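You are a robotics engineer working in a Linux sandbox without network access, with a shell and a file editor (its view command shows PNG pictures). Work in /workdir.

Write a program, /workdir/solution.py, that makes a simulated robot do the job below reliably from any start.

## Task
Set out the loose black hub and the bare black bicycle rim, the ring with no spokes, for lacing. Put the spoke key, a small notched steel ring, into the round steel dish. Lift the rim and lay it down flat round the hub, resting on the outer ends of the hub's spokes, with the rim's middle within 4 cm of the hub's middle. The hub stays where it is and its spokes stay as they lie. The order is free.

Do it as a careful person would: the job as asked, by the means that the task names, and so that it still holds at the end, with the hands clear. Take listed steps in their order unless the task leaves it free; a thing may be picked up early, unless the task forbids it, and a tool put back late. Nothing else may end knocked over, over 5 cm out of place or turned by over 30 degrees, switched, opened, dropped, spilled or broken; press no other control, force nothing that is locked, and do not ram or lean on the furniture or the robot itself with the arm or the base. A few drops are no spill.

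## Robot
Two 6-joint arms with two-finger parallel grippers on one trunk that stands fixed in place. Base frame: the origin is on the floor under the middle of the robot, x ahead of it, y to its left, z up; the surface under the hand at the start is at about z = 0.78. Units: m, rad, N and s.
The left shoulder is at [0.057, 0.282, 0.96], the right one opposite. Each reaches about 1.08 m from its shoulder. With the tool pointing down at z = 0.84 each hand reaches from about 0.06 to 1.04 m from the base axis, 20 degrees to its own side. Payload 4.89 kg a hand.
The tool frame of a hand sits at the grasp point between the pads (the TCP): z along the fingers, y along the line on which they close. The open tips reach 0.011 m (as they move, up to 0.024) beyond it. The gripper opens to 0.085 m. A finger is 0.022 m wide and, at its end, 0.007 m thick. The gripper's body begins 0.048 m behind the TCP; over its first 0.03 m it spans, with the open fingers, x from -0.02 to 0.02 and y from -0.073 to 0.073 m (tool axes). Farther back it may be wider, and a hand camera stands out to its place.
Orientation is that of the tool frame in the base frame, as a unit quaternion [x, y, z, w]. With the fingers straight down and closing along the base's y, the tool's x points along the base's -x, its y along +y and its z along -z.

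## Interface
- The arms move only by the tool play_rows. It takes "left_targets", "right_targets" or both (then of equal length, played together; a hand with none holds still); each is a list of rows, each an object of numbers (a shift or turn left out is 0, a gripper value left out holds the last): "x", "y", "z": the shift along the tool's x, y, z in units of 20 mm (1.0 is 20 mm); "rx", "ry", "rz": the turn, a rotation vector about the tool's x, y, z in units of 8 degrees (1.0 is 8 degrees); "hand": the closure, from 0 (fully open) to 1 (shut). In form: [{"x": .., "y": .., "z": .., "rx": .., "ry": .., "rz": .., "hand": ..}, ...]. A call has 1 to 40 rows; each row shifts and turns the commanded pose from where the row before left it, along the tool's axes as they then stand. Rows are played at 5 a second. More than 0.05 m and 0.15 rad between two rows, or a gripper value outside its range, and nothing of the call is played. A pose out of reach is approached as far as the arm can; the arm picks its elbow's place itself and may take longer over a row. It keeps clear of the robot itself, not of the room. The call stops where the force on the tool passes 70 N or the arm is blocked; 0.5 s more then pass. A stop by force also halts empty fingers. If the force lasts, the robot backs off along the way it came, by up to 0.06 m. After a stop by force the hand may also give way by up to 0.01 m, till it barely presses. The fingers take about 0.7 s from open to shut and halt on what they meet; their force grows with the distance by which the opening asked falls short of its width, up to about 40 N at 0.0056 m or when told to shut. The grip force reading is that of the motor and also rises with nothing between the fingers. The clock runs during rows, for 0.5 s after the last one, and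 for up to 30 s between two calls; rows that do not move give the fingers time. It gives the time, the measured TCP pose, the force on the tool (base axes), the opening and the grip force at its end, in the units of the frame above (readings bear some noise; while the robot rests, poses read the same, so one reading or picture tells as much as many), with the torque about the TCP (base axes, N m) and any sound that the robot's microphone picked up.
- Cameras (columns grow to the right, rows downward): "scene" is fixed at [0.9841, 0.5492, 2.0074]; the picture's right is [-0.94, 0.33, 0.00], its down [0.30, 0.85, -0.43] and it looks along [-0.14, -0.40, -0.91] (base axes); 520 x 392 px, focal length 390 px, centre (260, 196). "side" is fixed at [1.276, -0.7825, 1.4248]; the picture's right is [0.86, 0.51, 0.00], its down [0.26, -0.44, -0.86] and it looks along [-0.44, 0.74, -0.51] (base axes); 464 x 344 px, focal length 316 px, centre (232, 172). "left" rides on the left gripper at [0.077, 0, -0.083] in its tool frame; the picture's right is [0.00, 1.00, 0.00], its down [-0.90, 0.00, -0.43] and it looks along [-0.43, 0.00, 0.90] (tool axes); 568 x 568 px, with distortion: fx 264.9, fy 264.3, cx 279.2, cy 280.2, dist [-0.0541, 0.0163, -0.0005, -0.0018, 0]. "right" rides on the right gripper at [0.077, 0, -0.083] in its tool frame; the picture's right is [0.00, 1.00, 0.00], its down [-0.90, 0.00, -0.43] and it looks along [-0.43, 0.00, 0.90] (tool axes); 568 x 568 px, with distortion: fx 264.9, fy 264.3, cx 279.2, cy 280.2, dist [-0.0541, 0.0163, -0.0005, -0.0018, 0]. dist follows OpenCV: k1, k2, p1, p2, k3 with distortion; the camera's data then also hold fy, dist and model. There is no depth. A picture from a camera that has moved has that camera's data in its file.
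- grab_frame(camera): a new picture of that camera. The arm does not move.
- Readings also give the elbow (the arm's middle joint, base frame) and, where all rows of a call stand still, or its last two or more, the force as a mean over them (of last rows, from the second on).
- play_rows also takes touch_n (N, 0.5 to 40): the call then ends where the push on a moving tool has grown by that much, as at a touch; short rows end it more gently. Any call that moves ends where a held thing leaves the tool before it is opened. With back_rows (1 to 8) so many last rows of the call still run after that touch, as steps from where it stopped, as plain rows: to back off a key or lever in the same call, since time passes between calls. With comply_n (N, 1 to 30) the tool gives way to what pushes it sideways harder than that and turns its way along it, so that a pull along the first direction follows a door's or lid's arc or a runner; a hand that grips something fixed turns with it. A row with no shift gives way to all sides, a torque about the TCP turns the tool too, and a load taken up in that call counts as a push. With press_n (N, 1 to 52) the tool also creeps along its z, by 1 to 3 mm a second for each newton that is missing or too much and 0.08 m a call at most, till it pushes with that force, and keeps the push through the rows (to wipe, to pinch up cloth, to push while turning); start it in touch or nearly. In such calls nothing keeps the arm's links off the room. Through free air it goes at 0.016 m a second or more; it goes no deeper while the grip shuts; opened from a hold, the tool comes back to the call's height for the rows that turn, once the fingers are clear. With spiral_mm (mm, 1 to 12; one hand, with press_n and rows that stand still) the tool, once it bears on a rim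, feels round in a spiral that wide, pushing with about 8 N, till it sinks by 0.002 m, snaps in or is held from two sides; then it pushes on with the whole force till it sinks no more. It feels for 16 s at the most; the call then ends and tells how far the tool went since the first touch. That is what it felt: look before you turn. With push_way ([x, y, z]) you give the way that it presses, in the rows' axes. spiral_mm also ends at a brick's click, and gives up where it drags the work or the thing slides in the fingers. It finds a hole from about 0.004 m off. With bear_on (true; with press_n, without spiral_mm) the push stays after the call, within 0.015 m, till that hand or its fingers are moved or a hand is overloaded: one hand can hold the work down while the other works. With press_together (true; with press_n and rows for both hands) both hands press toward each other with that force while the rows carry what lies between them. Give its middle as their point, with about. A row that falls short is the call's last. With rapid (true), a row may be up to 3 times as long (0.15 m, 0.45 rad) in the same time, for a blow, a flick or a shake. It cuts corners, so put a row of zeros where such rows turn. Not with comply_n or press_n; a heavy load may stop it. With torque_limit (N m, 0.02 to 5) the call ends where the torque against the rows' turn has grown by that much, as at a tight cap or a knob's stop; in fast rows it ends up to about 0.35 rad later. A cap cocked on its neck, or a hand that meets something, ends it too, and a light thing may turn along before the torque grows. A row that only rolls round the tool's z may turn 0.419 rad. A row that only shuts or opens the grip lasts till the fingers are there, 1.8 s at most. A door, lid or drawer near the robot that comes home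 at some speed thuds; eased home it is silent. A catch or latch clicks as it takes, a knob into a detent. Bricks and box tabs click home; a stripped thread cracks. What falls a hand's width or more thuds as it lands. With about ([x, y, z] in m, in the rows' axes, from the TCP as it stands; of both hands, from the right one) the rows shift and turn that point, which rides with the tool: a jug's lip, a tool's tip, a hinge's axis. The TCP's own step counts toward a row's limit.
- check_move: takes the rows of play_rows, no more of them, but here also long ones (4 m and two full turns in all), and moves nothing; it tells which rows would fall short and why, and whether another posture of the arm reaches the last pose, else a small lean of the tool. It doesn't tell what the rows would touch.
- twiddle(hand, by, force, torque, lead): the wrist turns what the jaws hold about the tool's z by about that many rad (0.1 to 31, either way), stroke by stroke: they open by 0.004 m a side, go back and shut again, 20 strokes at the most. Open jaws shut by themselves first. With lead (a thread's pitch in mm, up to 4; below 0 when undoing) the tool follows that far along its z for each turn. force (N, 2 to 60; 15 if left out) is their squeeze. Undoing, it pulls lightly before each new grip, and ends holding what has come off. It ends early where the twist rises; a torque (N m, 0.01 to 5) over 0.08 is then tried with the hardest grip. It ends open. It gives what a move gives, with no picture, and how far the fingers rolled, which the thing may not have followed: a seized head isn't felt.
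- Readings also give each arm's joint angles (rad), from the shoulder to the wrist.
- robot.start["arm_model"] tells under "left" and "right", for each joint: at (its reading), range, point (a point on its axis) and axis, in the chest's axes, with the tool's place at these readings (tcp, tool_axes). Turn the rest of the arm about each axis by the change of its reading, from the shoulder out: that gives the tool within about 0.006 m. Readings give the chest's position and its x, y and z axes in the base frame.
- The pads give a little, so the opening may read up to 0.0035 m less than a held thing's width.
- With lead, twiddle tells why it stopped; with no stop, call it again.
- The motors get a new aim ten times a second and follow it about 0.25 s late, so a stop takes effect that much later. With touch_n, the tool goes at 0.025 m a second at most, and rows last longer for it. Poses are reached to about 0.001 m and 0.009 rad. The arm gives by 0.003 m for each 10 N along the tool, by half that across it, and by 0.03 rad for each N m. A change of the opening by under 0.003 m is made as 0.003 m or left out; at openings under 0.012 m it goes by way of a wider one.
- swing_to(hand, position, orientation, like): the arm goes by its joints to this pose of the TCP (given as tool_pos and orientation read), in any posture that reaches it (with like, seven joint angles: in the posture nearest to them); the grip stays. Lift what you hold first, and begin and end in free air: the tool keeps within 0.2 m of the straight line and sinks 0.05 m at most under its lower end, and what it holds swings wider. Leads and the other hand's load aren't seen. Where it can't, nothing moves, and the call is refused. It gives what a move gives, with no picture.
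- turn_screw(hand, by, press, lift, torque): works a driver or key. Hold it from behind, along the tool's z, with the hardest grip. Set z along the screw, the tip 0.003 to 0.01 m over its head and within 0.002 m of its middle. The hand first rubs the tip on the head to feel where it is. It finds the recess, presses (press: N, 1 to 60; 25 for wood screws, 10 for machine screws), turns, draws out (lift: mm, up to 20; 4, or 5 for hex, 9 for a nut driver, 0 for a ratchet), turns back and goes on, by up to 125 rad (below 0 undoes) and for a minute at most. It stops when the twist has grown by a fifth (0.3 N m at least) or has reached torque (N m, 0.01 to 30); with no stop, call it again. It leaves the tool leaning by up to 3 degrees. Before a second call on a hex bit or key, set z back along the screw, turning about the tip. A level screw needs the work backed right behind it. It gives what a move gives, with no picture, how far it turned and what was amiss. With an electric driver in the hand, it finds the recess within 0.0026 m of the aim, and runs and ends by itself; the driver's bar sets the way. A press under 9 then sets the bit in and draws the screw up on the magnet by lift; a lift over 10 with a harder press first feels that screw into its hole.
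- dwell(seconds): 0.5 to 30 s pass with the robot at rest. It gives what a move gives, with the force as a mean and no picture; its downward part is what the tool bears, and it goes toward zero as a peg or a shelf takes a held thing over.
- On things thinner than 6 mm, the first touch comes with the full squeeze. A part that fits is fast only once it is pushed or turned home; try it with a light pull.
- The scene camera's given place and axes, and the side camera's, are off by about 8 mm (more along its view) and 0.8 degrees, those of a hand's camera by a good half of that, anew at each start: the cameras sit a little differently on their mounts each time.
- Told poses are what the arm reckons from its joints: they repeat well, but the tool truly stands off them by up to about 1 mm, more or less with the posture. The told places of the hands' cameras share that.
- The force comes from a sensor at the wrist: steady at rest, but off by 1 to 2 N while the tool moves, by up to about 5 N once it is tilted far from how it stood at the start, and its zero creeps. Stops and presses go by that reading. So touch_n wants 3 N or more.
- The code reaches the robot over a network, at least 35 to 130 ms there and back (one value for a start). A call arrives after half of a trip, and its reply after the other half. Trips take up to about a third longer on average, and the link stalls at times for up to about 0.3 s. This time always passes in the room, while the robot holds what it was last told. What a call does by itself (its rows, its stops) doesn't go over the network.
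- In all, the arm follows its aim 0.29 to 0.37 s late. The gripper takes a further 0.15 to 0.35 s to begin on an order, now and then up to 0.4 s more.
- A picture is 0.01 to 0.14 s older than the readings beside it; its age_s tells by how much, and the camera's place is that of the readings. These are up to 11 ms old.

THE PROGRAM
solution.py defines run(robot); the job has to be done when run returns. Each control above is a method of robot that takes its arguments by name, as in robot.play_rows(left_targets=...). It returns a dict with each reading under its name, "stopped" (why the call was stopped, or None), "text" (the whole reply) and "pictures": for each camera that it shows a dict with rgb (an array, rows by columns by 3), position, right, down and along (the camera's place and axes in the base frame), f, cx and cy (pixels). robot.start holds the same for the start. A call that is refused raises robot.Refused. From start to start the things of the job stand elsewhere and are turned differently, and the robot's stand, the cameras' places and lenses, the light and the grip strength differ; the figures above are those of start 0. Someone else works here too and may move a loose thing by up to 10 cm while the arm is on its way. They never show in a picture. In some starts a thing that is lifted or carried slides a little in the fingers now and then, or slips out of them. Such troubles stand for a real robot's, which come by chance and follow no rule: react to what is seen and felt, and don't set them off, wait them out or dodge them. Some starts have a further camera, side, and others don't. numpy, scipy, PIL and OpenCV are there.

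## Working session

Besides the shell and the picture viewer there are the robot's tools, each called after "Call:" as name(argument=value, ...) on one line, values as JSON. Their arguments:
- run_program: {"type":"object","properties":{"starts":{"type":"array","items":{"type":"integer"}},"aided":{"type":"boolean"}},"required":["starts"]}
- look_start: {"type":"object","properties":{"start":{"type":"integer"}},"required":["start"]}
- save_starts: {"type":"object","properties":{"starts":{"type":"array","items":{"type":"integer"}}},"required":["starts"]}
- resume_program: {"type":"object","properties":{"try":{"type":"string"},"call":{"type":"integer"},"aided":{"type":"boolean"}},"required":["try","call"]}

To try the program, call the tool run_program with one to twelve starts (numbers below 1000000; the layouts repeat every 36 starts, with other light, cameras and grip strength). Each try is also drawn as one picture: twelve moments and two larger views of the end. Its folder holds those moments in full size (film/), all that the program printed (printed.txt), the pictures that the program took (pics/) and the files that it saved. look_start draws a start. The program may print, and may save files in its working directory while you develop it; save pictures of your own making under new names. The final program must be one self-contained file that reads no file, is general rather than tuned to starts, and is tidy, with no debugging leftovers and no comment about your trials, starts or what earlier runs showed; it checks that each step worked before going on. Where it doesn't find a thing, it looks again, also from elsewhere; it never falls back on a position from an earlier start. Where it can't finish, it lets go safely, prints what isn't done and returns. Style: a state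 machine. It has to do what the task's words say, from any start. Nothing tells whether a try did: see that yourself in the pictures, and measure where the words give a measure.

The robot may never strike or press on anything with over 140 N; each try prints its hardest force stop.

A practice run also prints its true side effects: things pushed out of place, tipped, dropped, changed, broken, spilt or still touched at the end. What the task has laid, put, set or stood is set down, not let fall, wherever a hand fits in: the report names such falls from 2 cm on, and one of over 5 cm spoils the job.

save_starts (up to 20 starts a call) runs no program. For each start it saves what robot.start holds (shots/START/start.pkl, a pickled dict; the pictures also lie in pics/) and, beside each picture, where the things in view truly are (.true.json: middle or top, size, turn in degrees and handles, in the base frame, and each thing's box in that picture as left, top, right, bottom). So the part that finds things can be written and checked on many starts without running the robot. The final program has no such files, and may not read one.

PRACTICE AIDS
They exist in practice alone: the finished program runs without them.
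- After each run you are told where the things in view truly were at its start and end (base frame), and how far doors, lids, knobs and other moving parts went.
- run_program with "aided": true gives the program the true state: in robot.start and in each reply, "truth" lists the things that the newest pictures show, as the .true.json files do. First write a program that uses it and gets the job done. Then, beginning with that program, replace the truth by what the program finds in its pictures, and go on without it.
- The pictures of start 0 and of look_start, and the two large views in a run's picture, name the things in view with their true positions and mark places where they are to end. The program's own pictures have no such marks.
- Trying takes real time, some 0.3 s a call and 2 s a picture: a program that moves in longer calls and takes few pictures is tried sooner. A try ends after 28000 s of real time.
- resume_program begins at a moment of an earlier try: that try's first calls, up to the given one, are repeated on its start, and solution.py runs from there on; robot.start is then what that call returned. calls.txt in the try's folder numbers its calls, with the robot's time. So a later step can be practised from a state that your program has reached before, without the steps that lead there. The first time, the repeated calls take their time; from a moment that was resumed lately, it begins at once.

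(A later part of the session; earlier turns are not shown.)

```bash
cd /workdir && cat src/job.py
```

```text
# The job

class Job:
    """The state machine: each state is a method that returns the next one."""

    def __init__(self, robot):
        self.robot = robot
        self.hands = Hands(robot)
        self.arms = {hand: Arm(robot.start, hand) for hand in HANDS}
        self.mounts = {hand: np.zeros(6) for hand in HANDS}
        self.visits = collections.Counter()
        self.hub = self.dish = self.key = self.rim = self.rim_view = None
        self.key_way = self.spoke = self.gripped_at = None
        self.bench_views = {}
        self.widest = dict(WIDEST_BEARINGS)
        self.key_done = self.rim_done = self.rim_tried = False

    def run(self):
        state = self.calibrate_cameras
        try:
            while state:
                self.visits[state] += 1
                state = state()
        except self.robot.Refused as refusal:
            print('The robot refused a move:', refusal)
            self.let_go()
        if not self.key_done:
            print('Not done: the spoke key was not seen in the dish.')
        if not self.rim_done:
            print('Not done: the rim was not seen lying flat round the hub.')
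        if self.key_done and self.rim_done:
            print('Done: the key is in the dish and the rim lies %.0f mm off the middle of the hub.'
                  % (1000 * flat_distance(self.rim.middle, self.hub)))

    def setback(self, what, state):
        """Say which check failed, and go on with the state that recovers from it."""
        print('At %.0f s: %s.' % (self.hands.reading['time_s'], what))
        return state

    # Looking

    def look(self, hand):
        picture = self.robot.grab_frame(camera=hand)['pictures'][hand]
        return View(picture, self.hands.tool(hand), self.hands.opening(hand), self.mounts[hand])

    def park(self, hand):
        if not self.hands.at({hand: PARKED[hand]}, 0.02):
            self.hands.move({hand: PARKED[hand]})

    def look_at(self, hand, spot, distance, slant=0.0, yaw=0.0):
        """Look at a spot of the table from this far, the line of sight slanting ahead by that much."""
        axes = facing_down(yaw, max(slant - 0.16, 0))
        camera = at_height(spot, TABLE) - distance * facing_down(yaw, slant)[:, 2]
        self.hands.move({hand: (camera - axes @ CAMERA_PLACE, axes)})
        return self.look(hand)

    def search(self, hand, finder, first, lookouts, likely, sure):
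        """Look from spot to spot; what seems likely is looked at again from straight above."""
        self.park(OTHER[hand])
        spots = ([] if first is None else [first]) + [np.r_[spot, TABLE] for spot in lookouts]
        for yaw, spot in itertools.product((0.0, -0.9), spots):
            for distance in (0.38, 0.3, 0.3):
                view = self.look_at(hand, spot, distance, yaw=yaw)
                place, score = finder(view, spot, 0.28)
                if score > sure and flat_distance(place, spot) < 0.06:
                    return place, view
                if score < likely or flat_distance(place, spot) < 0.02:
                    break
                spot = place
        return None, None

    def calibrate_cameras(self):
        views = {hand: [] for hand in HANDS}
        for x, y, z, yaw in CALIBRATION_POSES:
            x += 0.05 * (self.visits[self.calibrate_cameras] - 1)
            self.hands.move({'left': ([x, y + 0.3, z], facing_down(yaw)), 'right': ([x, y - 0.2, z], facing_down(yaw))})
            for hand in HANDS:
                views[hand].append(self.look(hand))
        mounts = {hand: calibrate(views[hand]) for hand in HANDS}
        self.mounts.update({hand: mount for hand, mount in mounts.items() if mount is not None})
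        if any(mount is None for mount in mounts.values()) and self.visits[self.calibrate_cameras] < 2:
            return self.calibrate_cameras
        return self.seek_hub

    def seek_hub(self):
        self.hub, _ = self.search('left', find_hub, None, HUB_LOOKOUTS, 0.4, 0.55)
        return self.seek_dish

    # The key

    def seek_dish(self):
        self.dish, self.bench_views['dish'] = self.search('right', find_dish, self.dish, BENCH_LOOKOUTS, 0.4, 0.52)
        return self.after_key if self.dish is None else self.seek_key

    def seek_key(self):
        """Find the key and tell whether it lies in the dish."""
        self.key_done = False
        self.key, view = self.search('right', find_key, self.key, BENCH_LOOKOUTS, 0.45, 0.53)
        if self.key is None:
            return self.after_key if self.rim_tried or self.visits[self.tip_key] >= 6 else self.tip_key
        self.bench_views['key'] = view
        if flat_distance(self.key, self.dish) < DISH_RADIUS:
            dish, score = find_dish(view, self.key, 0.07)
            if score > 0.45 and flat_distance(self.key, dish) < DISH_RADIUS - KEY_RADIUS:
                self.key_done = True
                return self.after_key
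        return self.take_key if self.visits[self.take_key] < MOST_TRIES else self.after_key

    def tip_key(self):
        """A key that has fallen may stand on its edge: find what is new on the bench, and tip it away from the dish."""
        hands = self.hands
        for before in self.bench_views.values():
            hands.move({'right': before.tool})
            spot, score = find_newcomer(before, self.look('right'), self.dish)
            if score < 0.1:
                continue
            key, score, facing = find_standing_key(self.look_at('right', spot, 0.26), spot, self.dish)
            if score < 0.2:
                continue
            facing *= np.copysign(1, facing @ (key - self.dish))
            axes = facing_down(np.arctan(-facing[0] / (facing[1] or 1e-9)))
            hands.move({'right': (at_height(key, SHUT_ON_TABLE + 0.08), axes)}, opening=0)
            hands.move({'right': (at_height(key, SHUT_ON_TABLE + 0.05), axes)})
            hands.set_down(['right'], {'right': SHUT_ON_TABLE + 0.016}, touch_n=3)
            hands.shift(['right'], facing * 0.025, step=0.005)
            return self.setback('the key stood on its edge', self.release_key)
        return self.after_key

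    def take_key(self):
        """Come down round the key, look that it is still there, feel for the table and pinch just above it."""
        hands = self.hands
        view = self.look_at('right', self.key, 0.23)
        key, score = find_key(view, self.key, 0.02)
        if score < 0.5:
            return self.setback('the key is no longer where it was seen', self.seek_key)
        place, yaw, self.key_way, self.spoke = plan_key_grip(view, key, self.dish, None if self.rim_tried else self.hub)
        axes, on_table = facing_down(yaw), TABLE + tip_reach(KEY_OPENING)
        hands.move({'right': (at_height(place, on_table + 0.065), axes)}, opening=KEY_OPENING)
        if not hands.move({'right': (at_height(place, on_table + 0.016), axes)}, step=0.005, touch_n=4):
            return self.setback('the hand met something on its way down to the key', self.release_key)
        self.key, score = find_key(self.look('right'), key, 0.01)
        if score < 0.5:
            return self.setback('the key is no longer under the hand', self.release_key)
        place += self.key - key
        hands.move({'right': (at_height(place, on_table + 0.012), axes)},
                   {'right': (at_height(place, on_table - 0.006), axes)}, step=0.002, touch_n=4)
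        if hands.tool('right')[0][2] > on_table + 0.0075:
            return self.setback('the fingers did not get down round the key', self.release_key)
        hands.shift(['right'], UP * 0.0035)
        hands.grip(['right'], 0)
        if not hands.holds('right', KEY_WIDTHS):
            return self.setback('the fingers did not get the key', self.release_key)
        return self.draw_key

    def draw_key(self):
        """Draw the key out from under the spokes, where it lies under any."""
        hands = self.hands
        self.gripped_at, axes = hands.tool('right')
        hands.move(*({'right': (self.gripped_at + shift, axes)} for shift in self.key_way), step=0.025)
        if hands.holds('right', KEY_WIDTHS):
            return self.carry_key
        return self.setback('the key slipped out of the fingers', self.steady_spoke if self.spoke else self.release_key)

    def steady_spoke(self):
        """Without the key, the shut fingers stroke the spoke back to its line and steady it there."""
        hands = self.hands
        (end, along), (position, axes) = self.spoke, hands.tool('right')
        spot, outward = end - 0.035 * along, np.array([along[1], -along[0]])
        outward *= np.sign(outward @ (end - self.hub[:2]))
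        half = np.abs(np.r_[outward, 0] @ axes) @ (0.011, 0.007, 0)
        path = [at_height(position, SHUT_ON_TABLE + 0.025)]
        path += [at_height(spot + outward * aside, SHUT_ON_TABLE + rise) for aside, rise in (
            (half + 0.06, 0.025), (half + 0.06, 0.003), (half - 0.002, 0.003), (half - 0.002, 0.013), (0, 0.013))]
        if flat_distance(path[2], self.dish) > DISH_RADIUS + 0.03:
            hands.move(*({'right': (point, axes)} for point in path), step=0.015)
            hands.set_down(['right'], {'right': SHUT_ON_TABLE + 0.002}, touch_n=4)
        return self.release_key

    def carry_key(self):
        """Carry the key just high enough to pass the spokes, and up over the dish's lip at the last."""
        hands = self.hands
        start, axes = hands.tool('right')
        level = self.gripped_at[2]
        high = level + DISH_TOP - TABLE + 0.015
        low = level + 0.022 if not self.rim_tried else high
        if self.hub is not None:
            nearest = flat_distance(np.linspace(start, self.dish, 40), self.hub).min() - KEY_RADIUS
            low = max(low, level + 0.014 + (HUB_TOP - TABLE) * min(1, 1.15 - nearest / SPOKE_LENGTH))
        length = flat_distance(start, self.dish)
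        short_of_dish = [self.dish + (start - self.dish) * min(1, gap / length) for gap in (0.16, DISH_RADIUS + 0.035)]
        path = [at_height(start, low), at_height(short_of_dish[0], low),
                at_height(short_of_dish[1], max(low, high)), at_height(self.dish, max(low, high))]
        arrived = hands.move(*({'right': (point, axes)} for point in path), step=0.025)
        if not hands.holds('right', KEY_WIDTHS):
            return self.setback('the key slipped out of the fingers', self.release_key)
        return self.lay_key if arrived else self.setback('the hand was stopped on the way', self.release_key)

    def lay_key(self):
        """Lower the key into the dish; if the dish has gone, take the key back and seek the dish anew."""
        hands = self.hands
        position, axes = hands.tool('right')
        dish, score = find_dish(self.look('right'), self.dish, 0.025, least_seen=0.4)
        if score > 0.35:
            self.dish = dish
        elif self.visits[self.lay_key] % 2:
            hands.move({'right': (at_height(self.gripped_at + self.key_way[1], position[2]), axes)}, step=0.025)
            self.release_key()
            return self.setback('the dish is no longer where it was seen', self.seek_dish)
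        heights = position[2], self.gripped_at[2] + DISH_FLOOR - TABLE + 0.012
        hands.move(*({'right': (at_height(self.dish, z), axes)} for z in heights), step=0.012)
        return self.release_key

    def release_key(self):
        """Set down what the fingers still hold, open them and rise; the key is then sought below the hand."""
        hands = self.hands
        if hands.holds('right', KEY_WIDTHS):
            hands.set_down(['right'], {'right': TABLE + 0.015}, touch_n=3)
        if hands.opening('right') > KEY_HEIGHT:
            hands.grip(['right'], KEY_OPENING)
        self.key = hands.tool('right')[0]
        hands.shift(['right'], UP * 0.08)
        return self.seek_key

    def after_key(self):
        return self.finish if self.rim_tried or self.hub is None else self.seek_rim

    # The rim

    def seek_rim(self):
        """Measure where the hub and the rim lie now."""
        self.rim_tried = True
        self.park('right')
        hub, score = find_hub(self.look_at('left', self.hub, 0.35), self.hub, 0.12)
        if score > 0.55:
            self.hub = hub
        spots = ([] if self.rim is None else [self.rim.middle]) + [np.r_[spot, MAT] for spot in RIM_LOOKOUTS]
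        for spot in spots:
            for _ in range(3):
                slant = np.arcsin(np.clip((spot[0] - 0.75) / 0.6, 0.19, 0.65))
                self.rim_view = self.look_at('left', spot, 0.6, slant)
                place, score = find_rim(self.rim_view, spot, 0.3)
                if score < 0.4:
                    break
                if flat_distance(place, spot) < 0.08:
                    self.rim, agreeing = Rim(place).fitted([self.rim_view], 0.03)
                    if agreeing > 0.6:
                        return self.judge_rim
                spot = place
        return self.after_rim

    def judge_rim(self):
        off, flat = flat_distance(self.rim.middle, self.hub), norm(self.rim.tilt) < np.radians(2.5)
        tired = self.visits[self.take_rim] >= MOST_TRIES
        self.rim_done = flat and off < (0.035 if tired else 0.02)
        return self.after_rim if self.rim_done or tired else self.take_rim

    def take_rim(self):
        """One hand can't hold the rim level, so both pinch its wall, as nearly opposite as they reach."""
        hands = self.hands
        grips = self.rim_grips()
        if grips is None:
            return self.setback('the rim is out of reach', self.after_rim)
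        hover = {hand: (position + RIM_HOVER, axes) for hand, (position, axes) in grips.items()}
        hands.move({hand: (position + RIM_HOVER * 2, axes) for hand, (position, axes) in grips.items()}, hover,
                   opening=RIM_OPENING)
        rim, agreeing = self.rim.fitted([self.rim_view] + [self.look(hand) for hand in HANDS], 0.01)
        if agreeing < 0.4 or not hands.at(hover, 0.01):
            return self.setback('the hands are not over the rim', self.release_rim)
        shift = at_height(rim.middle - self.rim.middle, 0)
        self.rim = Rim(self.rim.middle + shift, self.rim.tilt)
        grips = {hand: (position + shift, axes) for hand, (position, axes) in grips.items()}
        if not hands.move({hand: (position + UP * 0.045, axes) for hand, (position, axes) in grips.items()}, grips,
                          step=0.005, touch_n=6):
            blocked = 'left' if 'left' in hands.reading['stopped'] else 'right'
            if not hands.at(grips, 0.01):
                self.widest[blocked] = max(self.widest[blocked] - 7.5, 50)
                return self.setback('the %s hand met something on its way down to the rim' % blocked, self.release_rim)
            hands.shift(HANDS, UP * 0.002)
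        self.gripped_at = {hand: hands.tool(hand) for hand in HANDS}
        hands.aim.update(self.gripped_at)
        hands.grip(HANDS, 0)
        if len(self.holding_rim()) < 2:
            return self.setback('a hand did not get the rim', self.release_rim)
        return self.carry_rim

    def rim_grips(self):
        if norm(self.rim.tilt) < np.radians(1.5):
            self.rim = Rim(at_height(self.rim.middle, MAT + RIM_HEIGHT / 2))
        grips = {hand: plan_rim_grip(self.arms[hand], side, self.widest[hand], self.rim, self.hub, self.dish)
                 for hand, side in zip(HANDS, (1, -1))}
        return None if any(grip is None for grip in grips.values()) else grips

    def holding_rim(self):
        return [hand for hand in HANDS if self.hands.holds(hand, RIM_WIDTHS)]

    def carry_rim(self):
        """Go slowly, so that a rim that slips from one hand doesn't drag the hub along."""
        goal = at_height(self.hub, MAT + RIM_HEIGHT / 2)
        yaw = 0.0
        if self.dish is not None:
            away = (goal - self.dish) * [1, 1, 0]
            goal += away / norm(away) * np.clip(RIM_RADIUS + DISH_RADIUS + 0.03 - norm(away), 0, 0.015)
            yaw = next((yaw for yaw in np.radians(sorted(range(-40, 41, 5), key=abs))
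                        if all(clears_dish(self.rim.carried(pose, goal, yaw), self.dish)
                               for pose in self.gripped_at.values())), 0.0)
        start = at_height(self.rim.middle, goal[2])
        lift = [(start + UP * RIM_LIFT / 2, 0), (start + RIM_HOVER, 0)]
        across = zip(np.linspace(start + RIM_HOVER, goal + UP * RIM_LIFT, 6)[1:], np.linspace(0, yaw, 6)[1:])
        for stage in (lift, across, [(goal + UP * 0.025, yaw)]):
            legs = [{hand: self.rim.carried(pose, *place) for hand, pose in self.gripped_at.items()} for place in stage]
            arrived = self.hands.move(*legs, step=0.012, loaded=True)
            if not arrived or len(self.holding_rim()) < 2:
                break
        moved = np.mean([self.hands.tool(hand)[0] - self.gripped_at[hand][0] for hand in HANDS], 0)
        self.rim = Rim(self.rim.middle + at_height(moved, 0))
        if len(self.holding_rim()) < 2:
            return self.setback('the rim slipped out of a hand', self.release_rim)
        return self.release_rim if arrived else self.setback('the hands were stopped on the way', self.release_rim)

    def release_rim(self):
        """Lower the hands that still hold the rim until it rests, then open and rise."""
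        hands = self.hands
        lowest = dict.fromkeys(HANDS, MAT + 0.02)
        holding = self.holding_rim()
        if len(holding) == 1:
            hands.grip([OTHER[holding[0]]], RIM_RELEASE)
        if holding:
            hands.set_down(holding, lowest, touch_n=7)
        for hand in holding * 3:
            high = hands.tool(hand)[0][2] > self.gripped_at[hand][0][2] + 0.007
            if high and hands.holds(hand, RIM_WIDTHS):
                hands.set_down([hand], lowest, touch_n=5)
        hands.grip(HANDS, RIM_RELEASE)
        hands.move(*({hand: (hands.tool(hand)[0] + offset, hands.tool(hand)[1]) for hand in HANDS}
                     for offset in (UP * 0.045, RIM_HOVER + UP * 0.02)), step=0.025)
        return self.seek_rim

    def after_rim(self):
        """The key is checked once more, now that the hands have been past the dish."""
        return self.finish if self.dish is None else self.seek_key

    # The end

    def finish(self):
        for hand in HANDS:
            self.park(hand)

    def let_go(self):
        holding = [hand for hand in HANDS if self.hands.holds(hand, (0.004, FULL_OPENING))]
        if holding:
            self.hands.set_down(holding, dict.fromkeys(HANDS, TABLE + 0.02), touch_n=7)
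            self.hands.grip(holding, KEY_OPENING)
        self.hands.shift(HANDS, UP * 0.1)


def run(robot):
    Job(robot).run()
```

```bash
cd /workdir && cat src/view.py src/find.py
```

```text
"""Set out a hub and a rim for lacing: the spoke key goes into the dish, the rim flat round the hub.

Everything is found with the hand cameras, which are first calibrated on the marks of the table. The right hand
moves the key, both hands together the rim. After every release the thing is looked at, and taken again if need be.
"""
import collections
import functools
import itertools

import cv2
import numpy as np
from numpy.linalg import norm
from scipy.spatial.transform import Rotation

UP = np.array([0.0, 0.0, 1.0])
HANDS = ('left', 'right')
OTHER = {'left': 'right', 'right': 'left'}
FULL_OPENING = 0.085
CAMERA_PLACE = np.array([0.077, 0.0, -0.083])

# Heights and sizes of the things, in m. The rim's section is given by corners (outwards, upwards).
TABLE = 0.78
MAT = TABLE + 0.004
DISH_RADIUS, DISH_TOP, DISH_FLOOR = 0.075, TABLE + 0.042, TABLE + 0.013
KEY_RADIUS, KEY_HOLE, KEY_HEIGHT = 0.02, 0.0105, 0.009
HUB_AXIS, HUB_TOP, SPOKE_LENGTH = TABLE + 0.032, TABLE + 0.06, 0.28
RIM_RADIUS, RIM_HEIGHT = 0.28, 0.03
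RIM_INSIDE = ((-0.003, -0.0145), (-0.0055, -0.005), (-0.0055, 0.005), (-0.003, 0.0145))
RIM_OUTSIDE = ((0.007, -0.015), (0.007, 0.015))

# Openings of the gripper, and the widths between which it holds the thing.
KEY_OPENING, KEY_WIDTHS = 0.056, (0.034, 0.047)
SHUT_ON_TABLE = TABLE + 0.024
RIM_OPENING, RIM_RELEASE, RIM_WIDTHS = 0.045, 0.032, (0.008, 0.024)

# How far round the rim a hand may grip, in degrees from its near side; the left has to keep off the spare wheel.
WIDEST_BEARINGS = {'left': 75, 'right': 105}
RIM_LIFT = 0.1
RIM_HOVER = np.array([-0.025, 0.0, RIM_LIFT])
MOST_TRIES = 30

# Where the hands wait, the poses (x, y, z, yaw) for calibrating, and the spots from which a search looks round.
PARKED = {hand: (np.array([0.42, y, 1.1]), np.diag([-1.0, 1.0, -1.0])) for hand, y in zip(HANDS, (0.65, -0.3))}
CALIBRATION_POSES = ((0.52, 0.1, 1.12, 0.0), (0.48, 0.0, 1.0, -1.2), (0.54, -0.08, 1.02, 0.0), (0.46, 0.0, 1.04, 1.4))
BENCH_LOOKOUTS = ((0.4, -0.15), (0.4, 0.2), (0.27, 0.2), (0.27, -0.15), (0.4, -0.45), (0.62, -0.15), (0.62, 0.25))
HUB_LOOKOUTS = ((0.6, 0.25), (0.75, 0.25), (0.45, 0.25), (0.6, 0.0), (0.6, 0.45))
RIM_LOOKOUTS = ((1.05, 0.25), (0.85, 0.25), (0.6, 0.25), (0.95, 0.0))


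# Geometry and pictures

def turn(vector):
    return Rotation.from_rotvec(vector).as_matrix()


def tip_reach(opening):
    """How far the finger tips reach beyond the TCP."""
    return np.interp(opening, [0.02, 0.042, 0.055, 0.068, 0.085], [0.024, 0.0223, 0.02, 0.017, 0.011])


def box(xs, ys, zs):
    return np.array(list(itertools.product(xs, ys, zs)))


def facing_down(yaw=0.0, lean=0.0):
    """Tool axes with the fingers down, the camera towards the robot; lean points them ahead."""
    return turn(UP * yaw) @ turn([0, -lean, 0]) @ np.diag([-1.0, 1.0, -1.0])


def flat_distance(a, b):
    return norm((np.asarray(a) - b)[..., :2], axis=-1)


def at_height(point, z):
    return np.array([point[0], point[1], z])


class View:
    """A picture of a hand camera, with the gripper masked out."""

    def __init__(self, picture, tool, opening, mount):
        self.rgb = np.asarray(picture['rgb'], np.float32)
        self.told_axes = np.array([picture['right'], picture['down'], picture['along']]).T
        self.told_position = np.array(picture['position'])
        self.focal = np.array([picture['f'], picture.get('fy', picture['f'])])
        self.centre = np.array([picture['cx'], picture['cy']])
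        self.dist = np.array(picture.get('dist', np.zeros(5)), float)
        self.remount(mount)
        self.tool = tool
        self.free = self.free_pixels(tool, opening)

    def remount(self, mount):
        """Apply a correction (turn, shift; camera axes) to the camera's told place."""
        self.axes = self.told_axes @ turn(mount[:3])
        self.position = self.told_position + self.told_axes @ mount[3:]

    def project(self, points):
        local = (points - self.position) @ self.axes
        depth = np.maximum(local[..., 2], 1e-3)
        x, y = (np.clip(local[..., i] / depth, -2.5, 2.5) for i in (0, 1))
        k1, k2, p1, p2, k3 = self.dist
        r2 = x * x + y * y
        gain = 1 + r2 * (k1 + r2 * (k2 + r2 * k3))
        u = x * gain + 2 * p1 * x * y + p2 * (r2 + 2 * x * x)
        v = y * gain + 2 * p2 * x * y + p1 * (r2 + 2 * y * y)
        return np.stack([u, v], -1) * self.focal + self.centre

    def on_plane(self, pixels, z):
        """The points at height z that these pixels show."""
        matrix = np.array([[self.focal[0], 0, self.centre[0]], [0, self.focal[1], self.centre[1]], [0, 0, 1]])
        flat = cv2.undistortPoints(np.reshape(pixels, (-1, 1, 2)).astype(float), matrix, self.dist)[:, 0]
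        rays = np.c_[flat, np.ones(len(flat))] @ self.axes.T
        return self.position + rays * (z - self.position[2]) / rays[:, 2:]

    def free_pixels(self, tool, opening):
        """1 where the picture shows the room, 0 where the gripper hides it."""
        position, axes = tool
        half, tip = opening / 2, tip_reach(opening)
        parts = [box((-0.02, 0.024), (-0.04, 0.04), (-0.07, -0.048))]
        for side in (-1, 1):
            finger = box((-0.011, 0.011), (side * (half - 0.001), side * (half + 0.009)), (tip - 0.04, tip + 0.001))
            link = np.r_[box((-0.02, 0.016), (side * half, side * (half + 0.024)), [tip - 0.036]),
                         box((-0.02, 0.02), (side * 0.008, side * 0.075), [-0.068])]
            parts += [finger, link]
        hidden = np.zeros(self.rgb.shape[:2], np.uint8)
        for part in parts:
            outline = cv2.convexHull(self.project(position + part @ axes.T).astype(np.int32))
            cv2.fillConvexPoly(hidden, outline, 1)
        hidden = cv2.dilate(np.maximum.accumulate(hidden, 0), np.ones((9, 9), np.uint8))
        return (1 - hidden).astype(np.float32)

    def at_pixels(self, image, pixels):
        """The image's values at a grid of pixels, and which of them show the room."""
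        pixels = pixels.astype(np.float32)
        return (cv2.remap(image, pixels, None, cv2.INTER_LINEAR, borderMode=cv2.BORDER_REPLICATE),
                cv2.remap(self.free, pixels, None, cv2.INTER_LINEAR) > 0.99)


class Plan:
    """A view redrawn from straight above, true to scale for what lies at height z."""

    def __init__(self, view, centre, half, cell, z):
        steps = np.arange(-round(half / cell), round(half / cell) + 1) * cell
        x, y = np.meshgrid(centre[0] + steps, centre[1] + steps, indexing='ij')
        self.cell = cell
        self.points = np.dstack([x, y, np.full_like(x, z)])
        blur = 0.4 * cell * view.focal[0] / max(view.position[2] - z, 0.05)
        image = cv2.GaussianBlur(view.rgb, (0, 0), blur) if blur > 0.6 else view.rgb
        self.rgb, self.seen = view.at_pixels(image, view.project(self.points))
        self.light = np.log(self.rgb.max(2) + 12)

    def under(self, image, offsets):
        """A map's values at these offsets from its middle."""
        cells = np.clip(np.rint(offsets / self.cell).astype(int) + len(image) // 2, 0, len(image) - 1)
        return image[cells[..., 0], cells[..., 1]]

    def edges(self):
        """The edges' directions, as complex numbers of twice their angle, and the cells where they are known."""
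        light = smooth(self.light, 0.7)
        edges = (cv2.Sobel(light, -1, 0, 1) + 1j * cv2.Sobel(light, -1, 1, 0)) ** 2
        seen = cv2.erode(self.seen.astype(np.uint8), np.ones((5, 5)))
        return edges / (np.abs(edges) + 0.15 ** 2) * seen, seen


def smooth(image, sigma):
    return cv2.GaussianBlur(image.astype(np.float32), (0, 0), sigma)


def peak(scores):
    """The best cell of a score map, to a fraction of a cell, and its score."""
    i, j = np.unravel_index(np.argmax(scores), scores.shape)
    place = np.array([i, j], float)
    if 0 < i < scores.shape[0] - 1 and 0 < j < scores.shape[1] - 1:
        for axis, (a, b, c) in enumerate((scores[i - 1:i + 2, j], scores[i, j - 1:j + 2])):
            place[axis] += 0.5 * (a - c) / min(a - 2 * b + c, -1e-9)
    return place, scores[i, j]


def robust_fit(errors, spread, scales):
    """The parameters, each expected within its spread of zero, that make most errors small."""
    spread = np.array(spread)
    values = np.zeros(len(spread))
    for scale in scales:
        now = errors(values * spread) / scale
        nearby = np.array([errors((values + step) * spread) / scale for step in 0.01 * np.eye(len(spread))])
        jacobian = (nearby - now) / 0.01
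        weighted = jacobian / (1 + now ** 2) * min(1, 40 / max(len(now), 1))
        values -= np.linalg.solve(weighted @ jacobian.T + np.eye(len(spread)), weighted @ now + values)
    return values * spread


def shared_marks(first, second):
    """Pixels of marks on the table that both views show."""
    size, search = 16, 18
    plans = [Plan(view, (first.position + second.position) / 2, 0.3, 0.001, TABLE) for view in (first, second)]
    a, b = (smooth(plan.light, 1.2) - smooth(plan.light, 7) for plan in plans)
    width = 2 * (size + search) + 1
    usable = cv2.erode((plans[0].seen & plans[1].seen).astype(np.uint8), np.ones((width, width)), borderValue=0)
    here, there = [], []
    for i, j in np.argwhere(usable[::14, ::14]) * 14:
        patch = a[i - size:i + size + 1, j - size:j + size + 1]
        window = b[i - size - search:i + size + search + 1, j - size - search:j + size + search + 1]
        scores = cv2.matchTemplate(window, patch, cv2.TM_CCOEFF_NORMED)
        place, score = peak(scores)
        if score > 0.7 and np.sum(scores > score - 0.15) < 40:
            here.append(plans[0].points[i, j])
            there.append(here[-1] + np.r_[place - search, 0] * plans[0].cell)
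    return first.project(np.reshape(here, (-1, 3))), second.project(np.reshape(there, (-1, 3)))


def calibrate(views):
    """The correction of a camera's mount under which its views agree about the table, or None."""
    pairs = [(a, b, *shared_marks(a, b)) for a, b in itertools.combinations(views, 2)]
    pairs = [pair for pair in pairs if len(pair[2]) > 10]
    if len(pairs) < 3:
        return None

    def errors(mount):
        for view in views:
            view.remount(mount)
        return np.concatenate([(a.on_plane(p, TABLE) - b.on_plane(q, TABLE))[:, :2].ravel() for a, b, p, q in pairs])

    mount = robust_fit(errors, [0.008] * 3 + [0.005] * 3, np.geomspace(0.005, 0.0003, 12))
    return mount if np.median(np.abs(errors(mount))) < 0.001 else None
# Finding the things

def stencil(half, cell):
    """The x and y of the cells of a square round the origin."""
    steps = np.arange(-round(half / cell), round(half / cell) + 1) * cell
    return np.meshgrid(steps, steps, indexing='ij')


def total(image, kernel):
    """For each cell, the sum of the image round it, weighted by the kernel."""
    return cv2.filter2D(image.astype(np.float32), -1, kernel.astype(np.float32), borderType=cv2.BORDER_CONSTANT)


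def likeness(plan, patterns, window, least_seen):
    """For each cell, how well the light in the window round it correlates with the best of the patterns."""
    light = (plan.light - plan.light.mean()) * plan.seen
    count = np.maximum(total(plan.seen, window), 1)
    mean = total(light, window) / count
    variance = np.maximum(total(light ** 2, window) / count - mean ** 2, 0) + 0.03 ** 2
    best = np.zeros_like(mean)
    for pattern in patterns:
        pattern = smooth(pattern, 0.7)
        level = total(plan.seen, pattern * window) / count
        spread = np.maximum(total(plan.seen, pattern ** 2 * window) / count - level ** 2, 1e-3)
        best = np.maximum(best, (total(light, pattern * window) / count - mean * level) / np.sqrt(variance * spread))
    return best * (count > least_seen * window.sum())


def circling(plan, window, least_seen):
    """For each cell, how well the edges in the window run round it (1) rather than towards it (-1)."""
    edges, seen = plan.edges
    x, y = stencil(len(window) // 2, 1)
    angle = 2 * np.arctan2(y, x)
    count = np.maximum(total(seen, window), 1)
    agreement = total(edges.real, np.cos(angle) * window) + total(edges.imag, np.sin(angle) * window)
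    return agreement / count * (count > least_seen * window.sum())


def roundness(plan, inner, outer, least_seen):
    """For each cell, how clearly circles of a radius from inner to outer run round it."""
    radius = np.hypot(*stencil(outer, plan.cell))
    return np.maximum(circling(plan, (radius > inner) & (radius < outer), least_seen), 0)


def best_place(plan, scores):
    place, score = peak(scores)
    return plan.points[0, 0] + np.r_[place, 0] * plan.cell, score


def find_key(view, near, within, floor=TABLE):
    """The likeliest place of a ring with a round hole and eight dark notches, and its score."""
    plan = Plan(view, near, within + KEY_RADIUS, 0.001, floor + KEY_HEIGHT)
    x, y = stencil(KEY_RADIUS, plan.cell)
    radius, angle = np.hypot(x, y), np.arctan2(y, x)
    faces = [np.abs((angle + phase) % (np.pi / 4) - np.pi / 8) * radius > 0.0015
             for phase in np.radians(range(0, 45, 5))]
    notches = likeness(plan, faces, (radius > 0.0145) & (radius < 0.0195), 0.6)
    return best_place(plan, np.sqrt(notches * roundness(plan, KEY_HOLE - 0.0015, KEY_HOLE + 0.0015, 0.6)))


def find_newcomer(before, now, dish):
    """The likeliest place outside the dish of a small thing that has come between two like views, and its score."""
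    old, new = (Plan(view, now.position, 0.25, 0.002, DISH_TOP - 0.005) for view in (before, now))
    fresh = np.abs(new.edges[0]) - cv2.dilate(np.abs(old.edges[0]), np.ones((3, 3)))
    open_table = old.edges[1] * (flat_distance(new.points, dish) > DISH_RADIUS + 0.007)
    return best_place(new, smooth(np.maximum(fresh, 0) * open_table, 4))


def find_standing_key(view, near, dish):
    """The likeliest place of a key on its edge, which from above is a short bar; its score and the way it faces."""
    plan = Plan(view, near, 0.06, 0.001, TABLE + 0.03)
    edges = np.abs(plan.edges[0]) * (flat_distance(plan.points, dish) > DISH_RADIUS + 0.007)
    x, y = stencil(0.03, plan.cell)
    found = []
    for angle in np.radians(range(0, 180, 10)):
        facing = np.array([np.cos(angle), np.sin(angle), 0])
        across, along = np.abs(x * facing[0] + y * facing[1]), np.abs(y * facing[0] - x * facing[1])
        bar = (along < KEY_RADIUS) & (across < 0.006)
        surround = (along < 0.03) & (across < 0.014) & ~bar
        found.append((*best_place(plan, total(edges, bar / bar.sum() - surround / surround.sum())), facing))
    return max(found, key=lambda option: option[1])


def find_dish(view, near, within, least_seen=0.7):
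    """The likeliest place of a round lip over a round floor, and its score."""
    lip, foot = (Plan(view, near, within + DISH_RADIUS, 0.0015, z) for z in (DISH_TOP, TABLE + 0.003))
    scores = (roundness(lip, DISH_RADIUS - 0.005, DISH_RADIUS + 0.002, least_seen)
              * roundness(foot, 0.059, 0.067, least_seen))
    return best_place(lip, np.sqrt(scores))


def find_hub(view, near, within):
    """The likeliest place of a dark barrel with a fan of spokes on either side, and its score."""
    plan = Plan(view, near, within + 0.12, 0.003, HUB_AXIS)
    x, y = stencil(0.2, plan.cell)
    scores = []
    for angle in np.radians(range(0, 180, 9)):
        along, side = np.abs(x * np.cos(angle) + y * np.sin(angle)), y * np.cos(angle) - x * np.sin(angle)
        across = np.abs(side)
        barrel = (along < 0.046) & (across < 0.011)
        flanges = (np.abs(along - 0.033) < 0.009) & (across < 0.022)
        axle = (along > 0.066) & (along < 0.09) & (across < 0.005)
        shape = likeness(plan, [~(barrel | flanges | axle)], (along < 0.097) & (across < 0.026), 0.8)
        fan = (across > 0.06) & (np.hypot(x, y) < 0.2) & (along < 0.03 + 0.3 * across)
        spokes = np.minimum(*(-circling(plan, fan & (side * sign > 0), 0.3) for sign in (-1, 1)))
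        scores.append(np.sqrt(shape * np.maximum(spokes, 0)))
    return best_place(plan, np.max(scores, 0))


def find_rim(view, near, within):
    """The likeliest middle of a thin dark ring of the rim's size, lying flat or propped up, and its score."""
    plans = [Plan(view, near, within + RIM_RADIUS, 0.005, MAT + RIM_HEIGHT / 2 + rise) for rise in (0.005, 0.02, 0.035)]
    off = np.abs(np.hypot(*stencil(RIM_RADIUS + 0.035, 0.005)) - RIM_RADIUS)
    return max((best_place(plan, likeness(plan, [off > 0.011], off < 0.032, 0.4)) for plan in plans),
               key=lambda found: found[1])


class Rim:
    """The rim's pose: its middle, and its tilt as a rotation vector."""

    def __init__(self, middle, tilt=(0, 0)):
        self.middle, self.tilt = np.array(middle), np.array(tilt)
        self.axes = turn(np.r_[tilt, 0])

    def points(self, bearings, out=0.0, up=0.0):
        """Points of the wall; bearings count from the side facing the robot towards the left."""
        ring = np.stack([-np.cos(bearings), np.sin(bearings), np.zeros_like(bearings)], -1)
        return self.middle + (ring * (RIM_RADIUS + out) + UP * up) @ self.axes.T

    def outline(self, view, bearings, normals, section=RIM_INSIDE + RIM_OUTSIDE):
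        """Where the two outlines of a part of the wall lie in the picture, measured along the normals."""
        corners = [np.sum(view.project(self.points(bearings, *corner)) * normals, 1) for corner in section]
        return np.array([np.min(corners, 0), np.max(corners, 0)])

    def sight(self, view, within):
        """Seek the wall across its expected course; give the sightings and the share that lie as expected."""
        bearings = np.radians(np.arange(0, 360, 2.0))
        points = self.points(bearings)
        pixels = view.project(points)
        course = view.project(self.points(bearings + 0.01)) - pixels
        normals = course[:, ::-1] * [1, -1] / np.maximum(norm(course, axis=1, keepdims=True), 1e-9)
        scale = norm(points - view.position, axis=1) / view.focal[0]
        shifts = np.linspace(-within, within, 41) / scale[:, None]
        light = smooth(np.log(view.rgb.max(2) + 12), 0.8)

        def light_at(places):
            offsets = (places - np.sum(pixels * normals, 1))[:, None] + shifts
            return view.at_pixels(light, pixels[:, None] + offsets[..., None] * normals[:, None])

        # The top of the wall may shine as bright as the table; the side that faces the camera is always dark.
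        whole = self.outline(view, bearings, normals)
        from_inside = np.sum((view.position - points) * (points - self.middle), 1) < 0
        inside, outside = (self.outline(view, bearings, normals, part) for part in (RIM_INSIDE, RIM_OUTSIDE))
        side = np.where(from_inside, inside, outside)
        contrast, seen = 1, True
        for i, outward in enumerate((-1.5, 1.5)):
            steps = [np.maximum(light_at(edge + outward)[0] - light_at(edge - outward)[0], 0)
                     for edge in (whole[i], side[i])]
            contrast = contrast * np.sqrt(steps[0] + steps[1] * (np.abs(whole[i] - side[i]) > 2)[:, None])
            seen = seen & light_at(whole[i] + outward)[1][:, 20]
        shift = shifts[np.arange(len(shifts)), contrast.argmax(1)]
        found = seen & (contrast.max(1) > 0.15)
        agreeing = np.sum(found & (np.abs(shift) * scale < 0.004)) / max(seen.sum(), 10)
        return [part[found] for part in (bearings, normals, whole.mean(0) + shift, scale)], agreeing

    def fitted(self, views, spread):
        """This pose refined on the views, and the least share of the visible wall that agrees with it."""
        rim = self
        for within in (spread, spread / 2, 0.008, 0.005):
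            sights = [rim.sight(view, within)[0] for view in views]

            def errors(change):
                trial = Rim(rim.middle + change[:3], rim.tilt + change[3:])
                gaps = [(trial.outline(view, bearings, normals).mean(0) - places) * scale
                        for view, (bearings, normals, places, scale) in zip(views, sights)]
                lowest = trial.middle[2] - RIM_HEIGHT / 2 - RIM_RADIUS * np.hypot(norm(trial.tilt), 0.004)
                return np.concatenate(gaps + [np.full(10, 0.3 * (lowest - MAT))])

            change = robust_fit(errors, within * np.array([1, 1, 0.5, 2, 2]), np.geomspace(within / 2, 0.001, 5))
            rim = Rim(rim.middle + change[:3], rim.tilt + change[3:])
        return rim, min(rim.sight(view, 0.02)[1] for view in views)

    def grip(self, bearing, lean, pitch, margin):
        """A pose that pinches the wall, leaning along it and pitched inwards, the tips a margin over its underside."""
        out = np.array([-np.cos(bearing), np.sin(bearing), 0])
        ahead = np.sign(bearing) * np.cross(out, UP)
        upright = np.c_[-ahead, np.cross(UP, ahead), -UP]
        axes = turn(np.cross(UP, out) * pitch) @ turn(np.cross(ahead, UP) * lean) @ upright
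        position = RIM_RADIUS * out - 0.012 * axes[:, 2]
        position[2] = margin - RIM_HEIGHT / 2 + np.abs(axes[2]) @ (0.011, 0.03, 0.022)
        return self.middle + self.axes @ position, self.axes @ axes

    def carried(self, pose, middle, yaw):
        """Where a hand that holds the rim goes when the rim goes to lie level at middle, turned by yaw."""
        rotation = turn(UP * yaw) @ self.axes.T
        return middle + rotation @ (pose[0] - self.middle), rotation @ pose[1]
```

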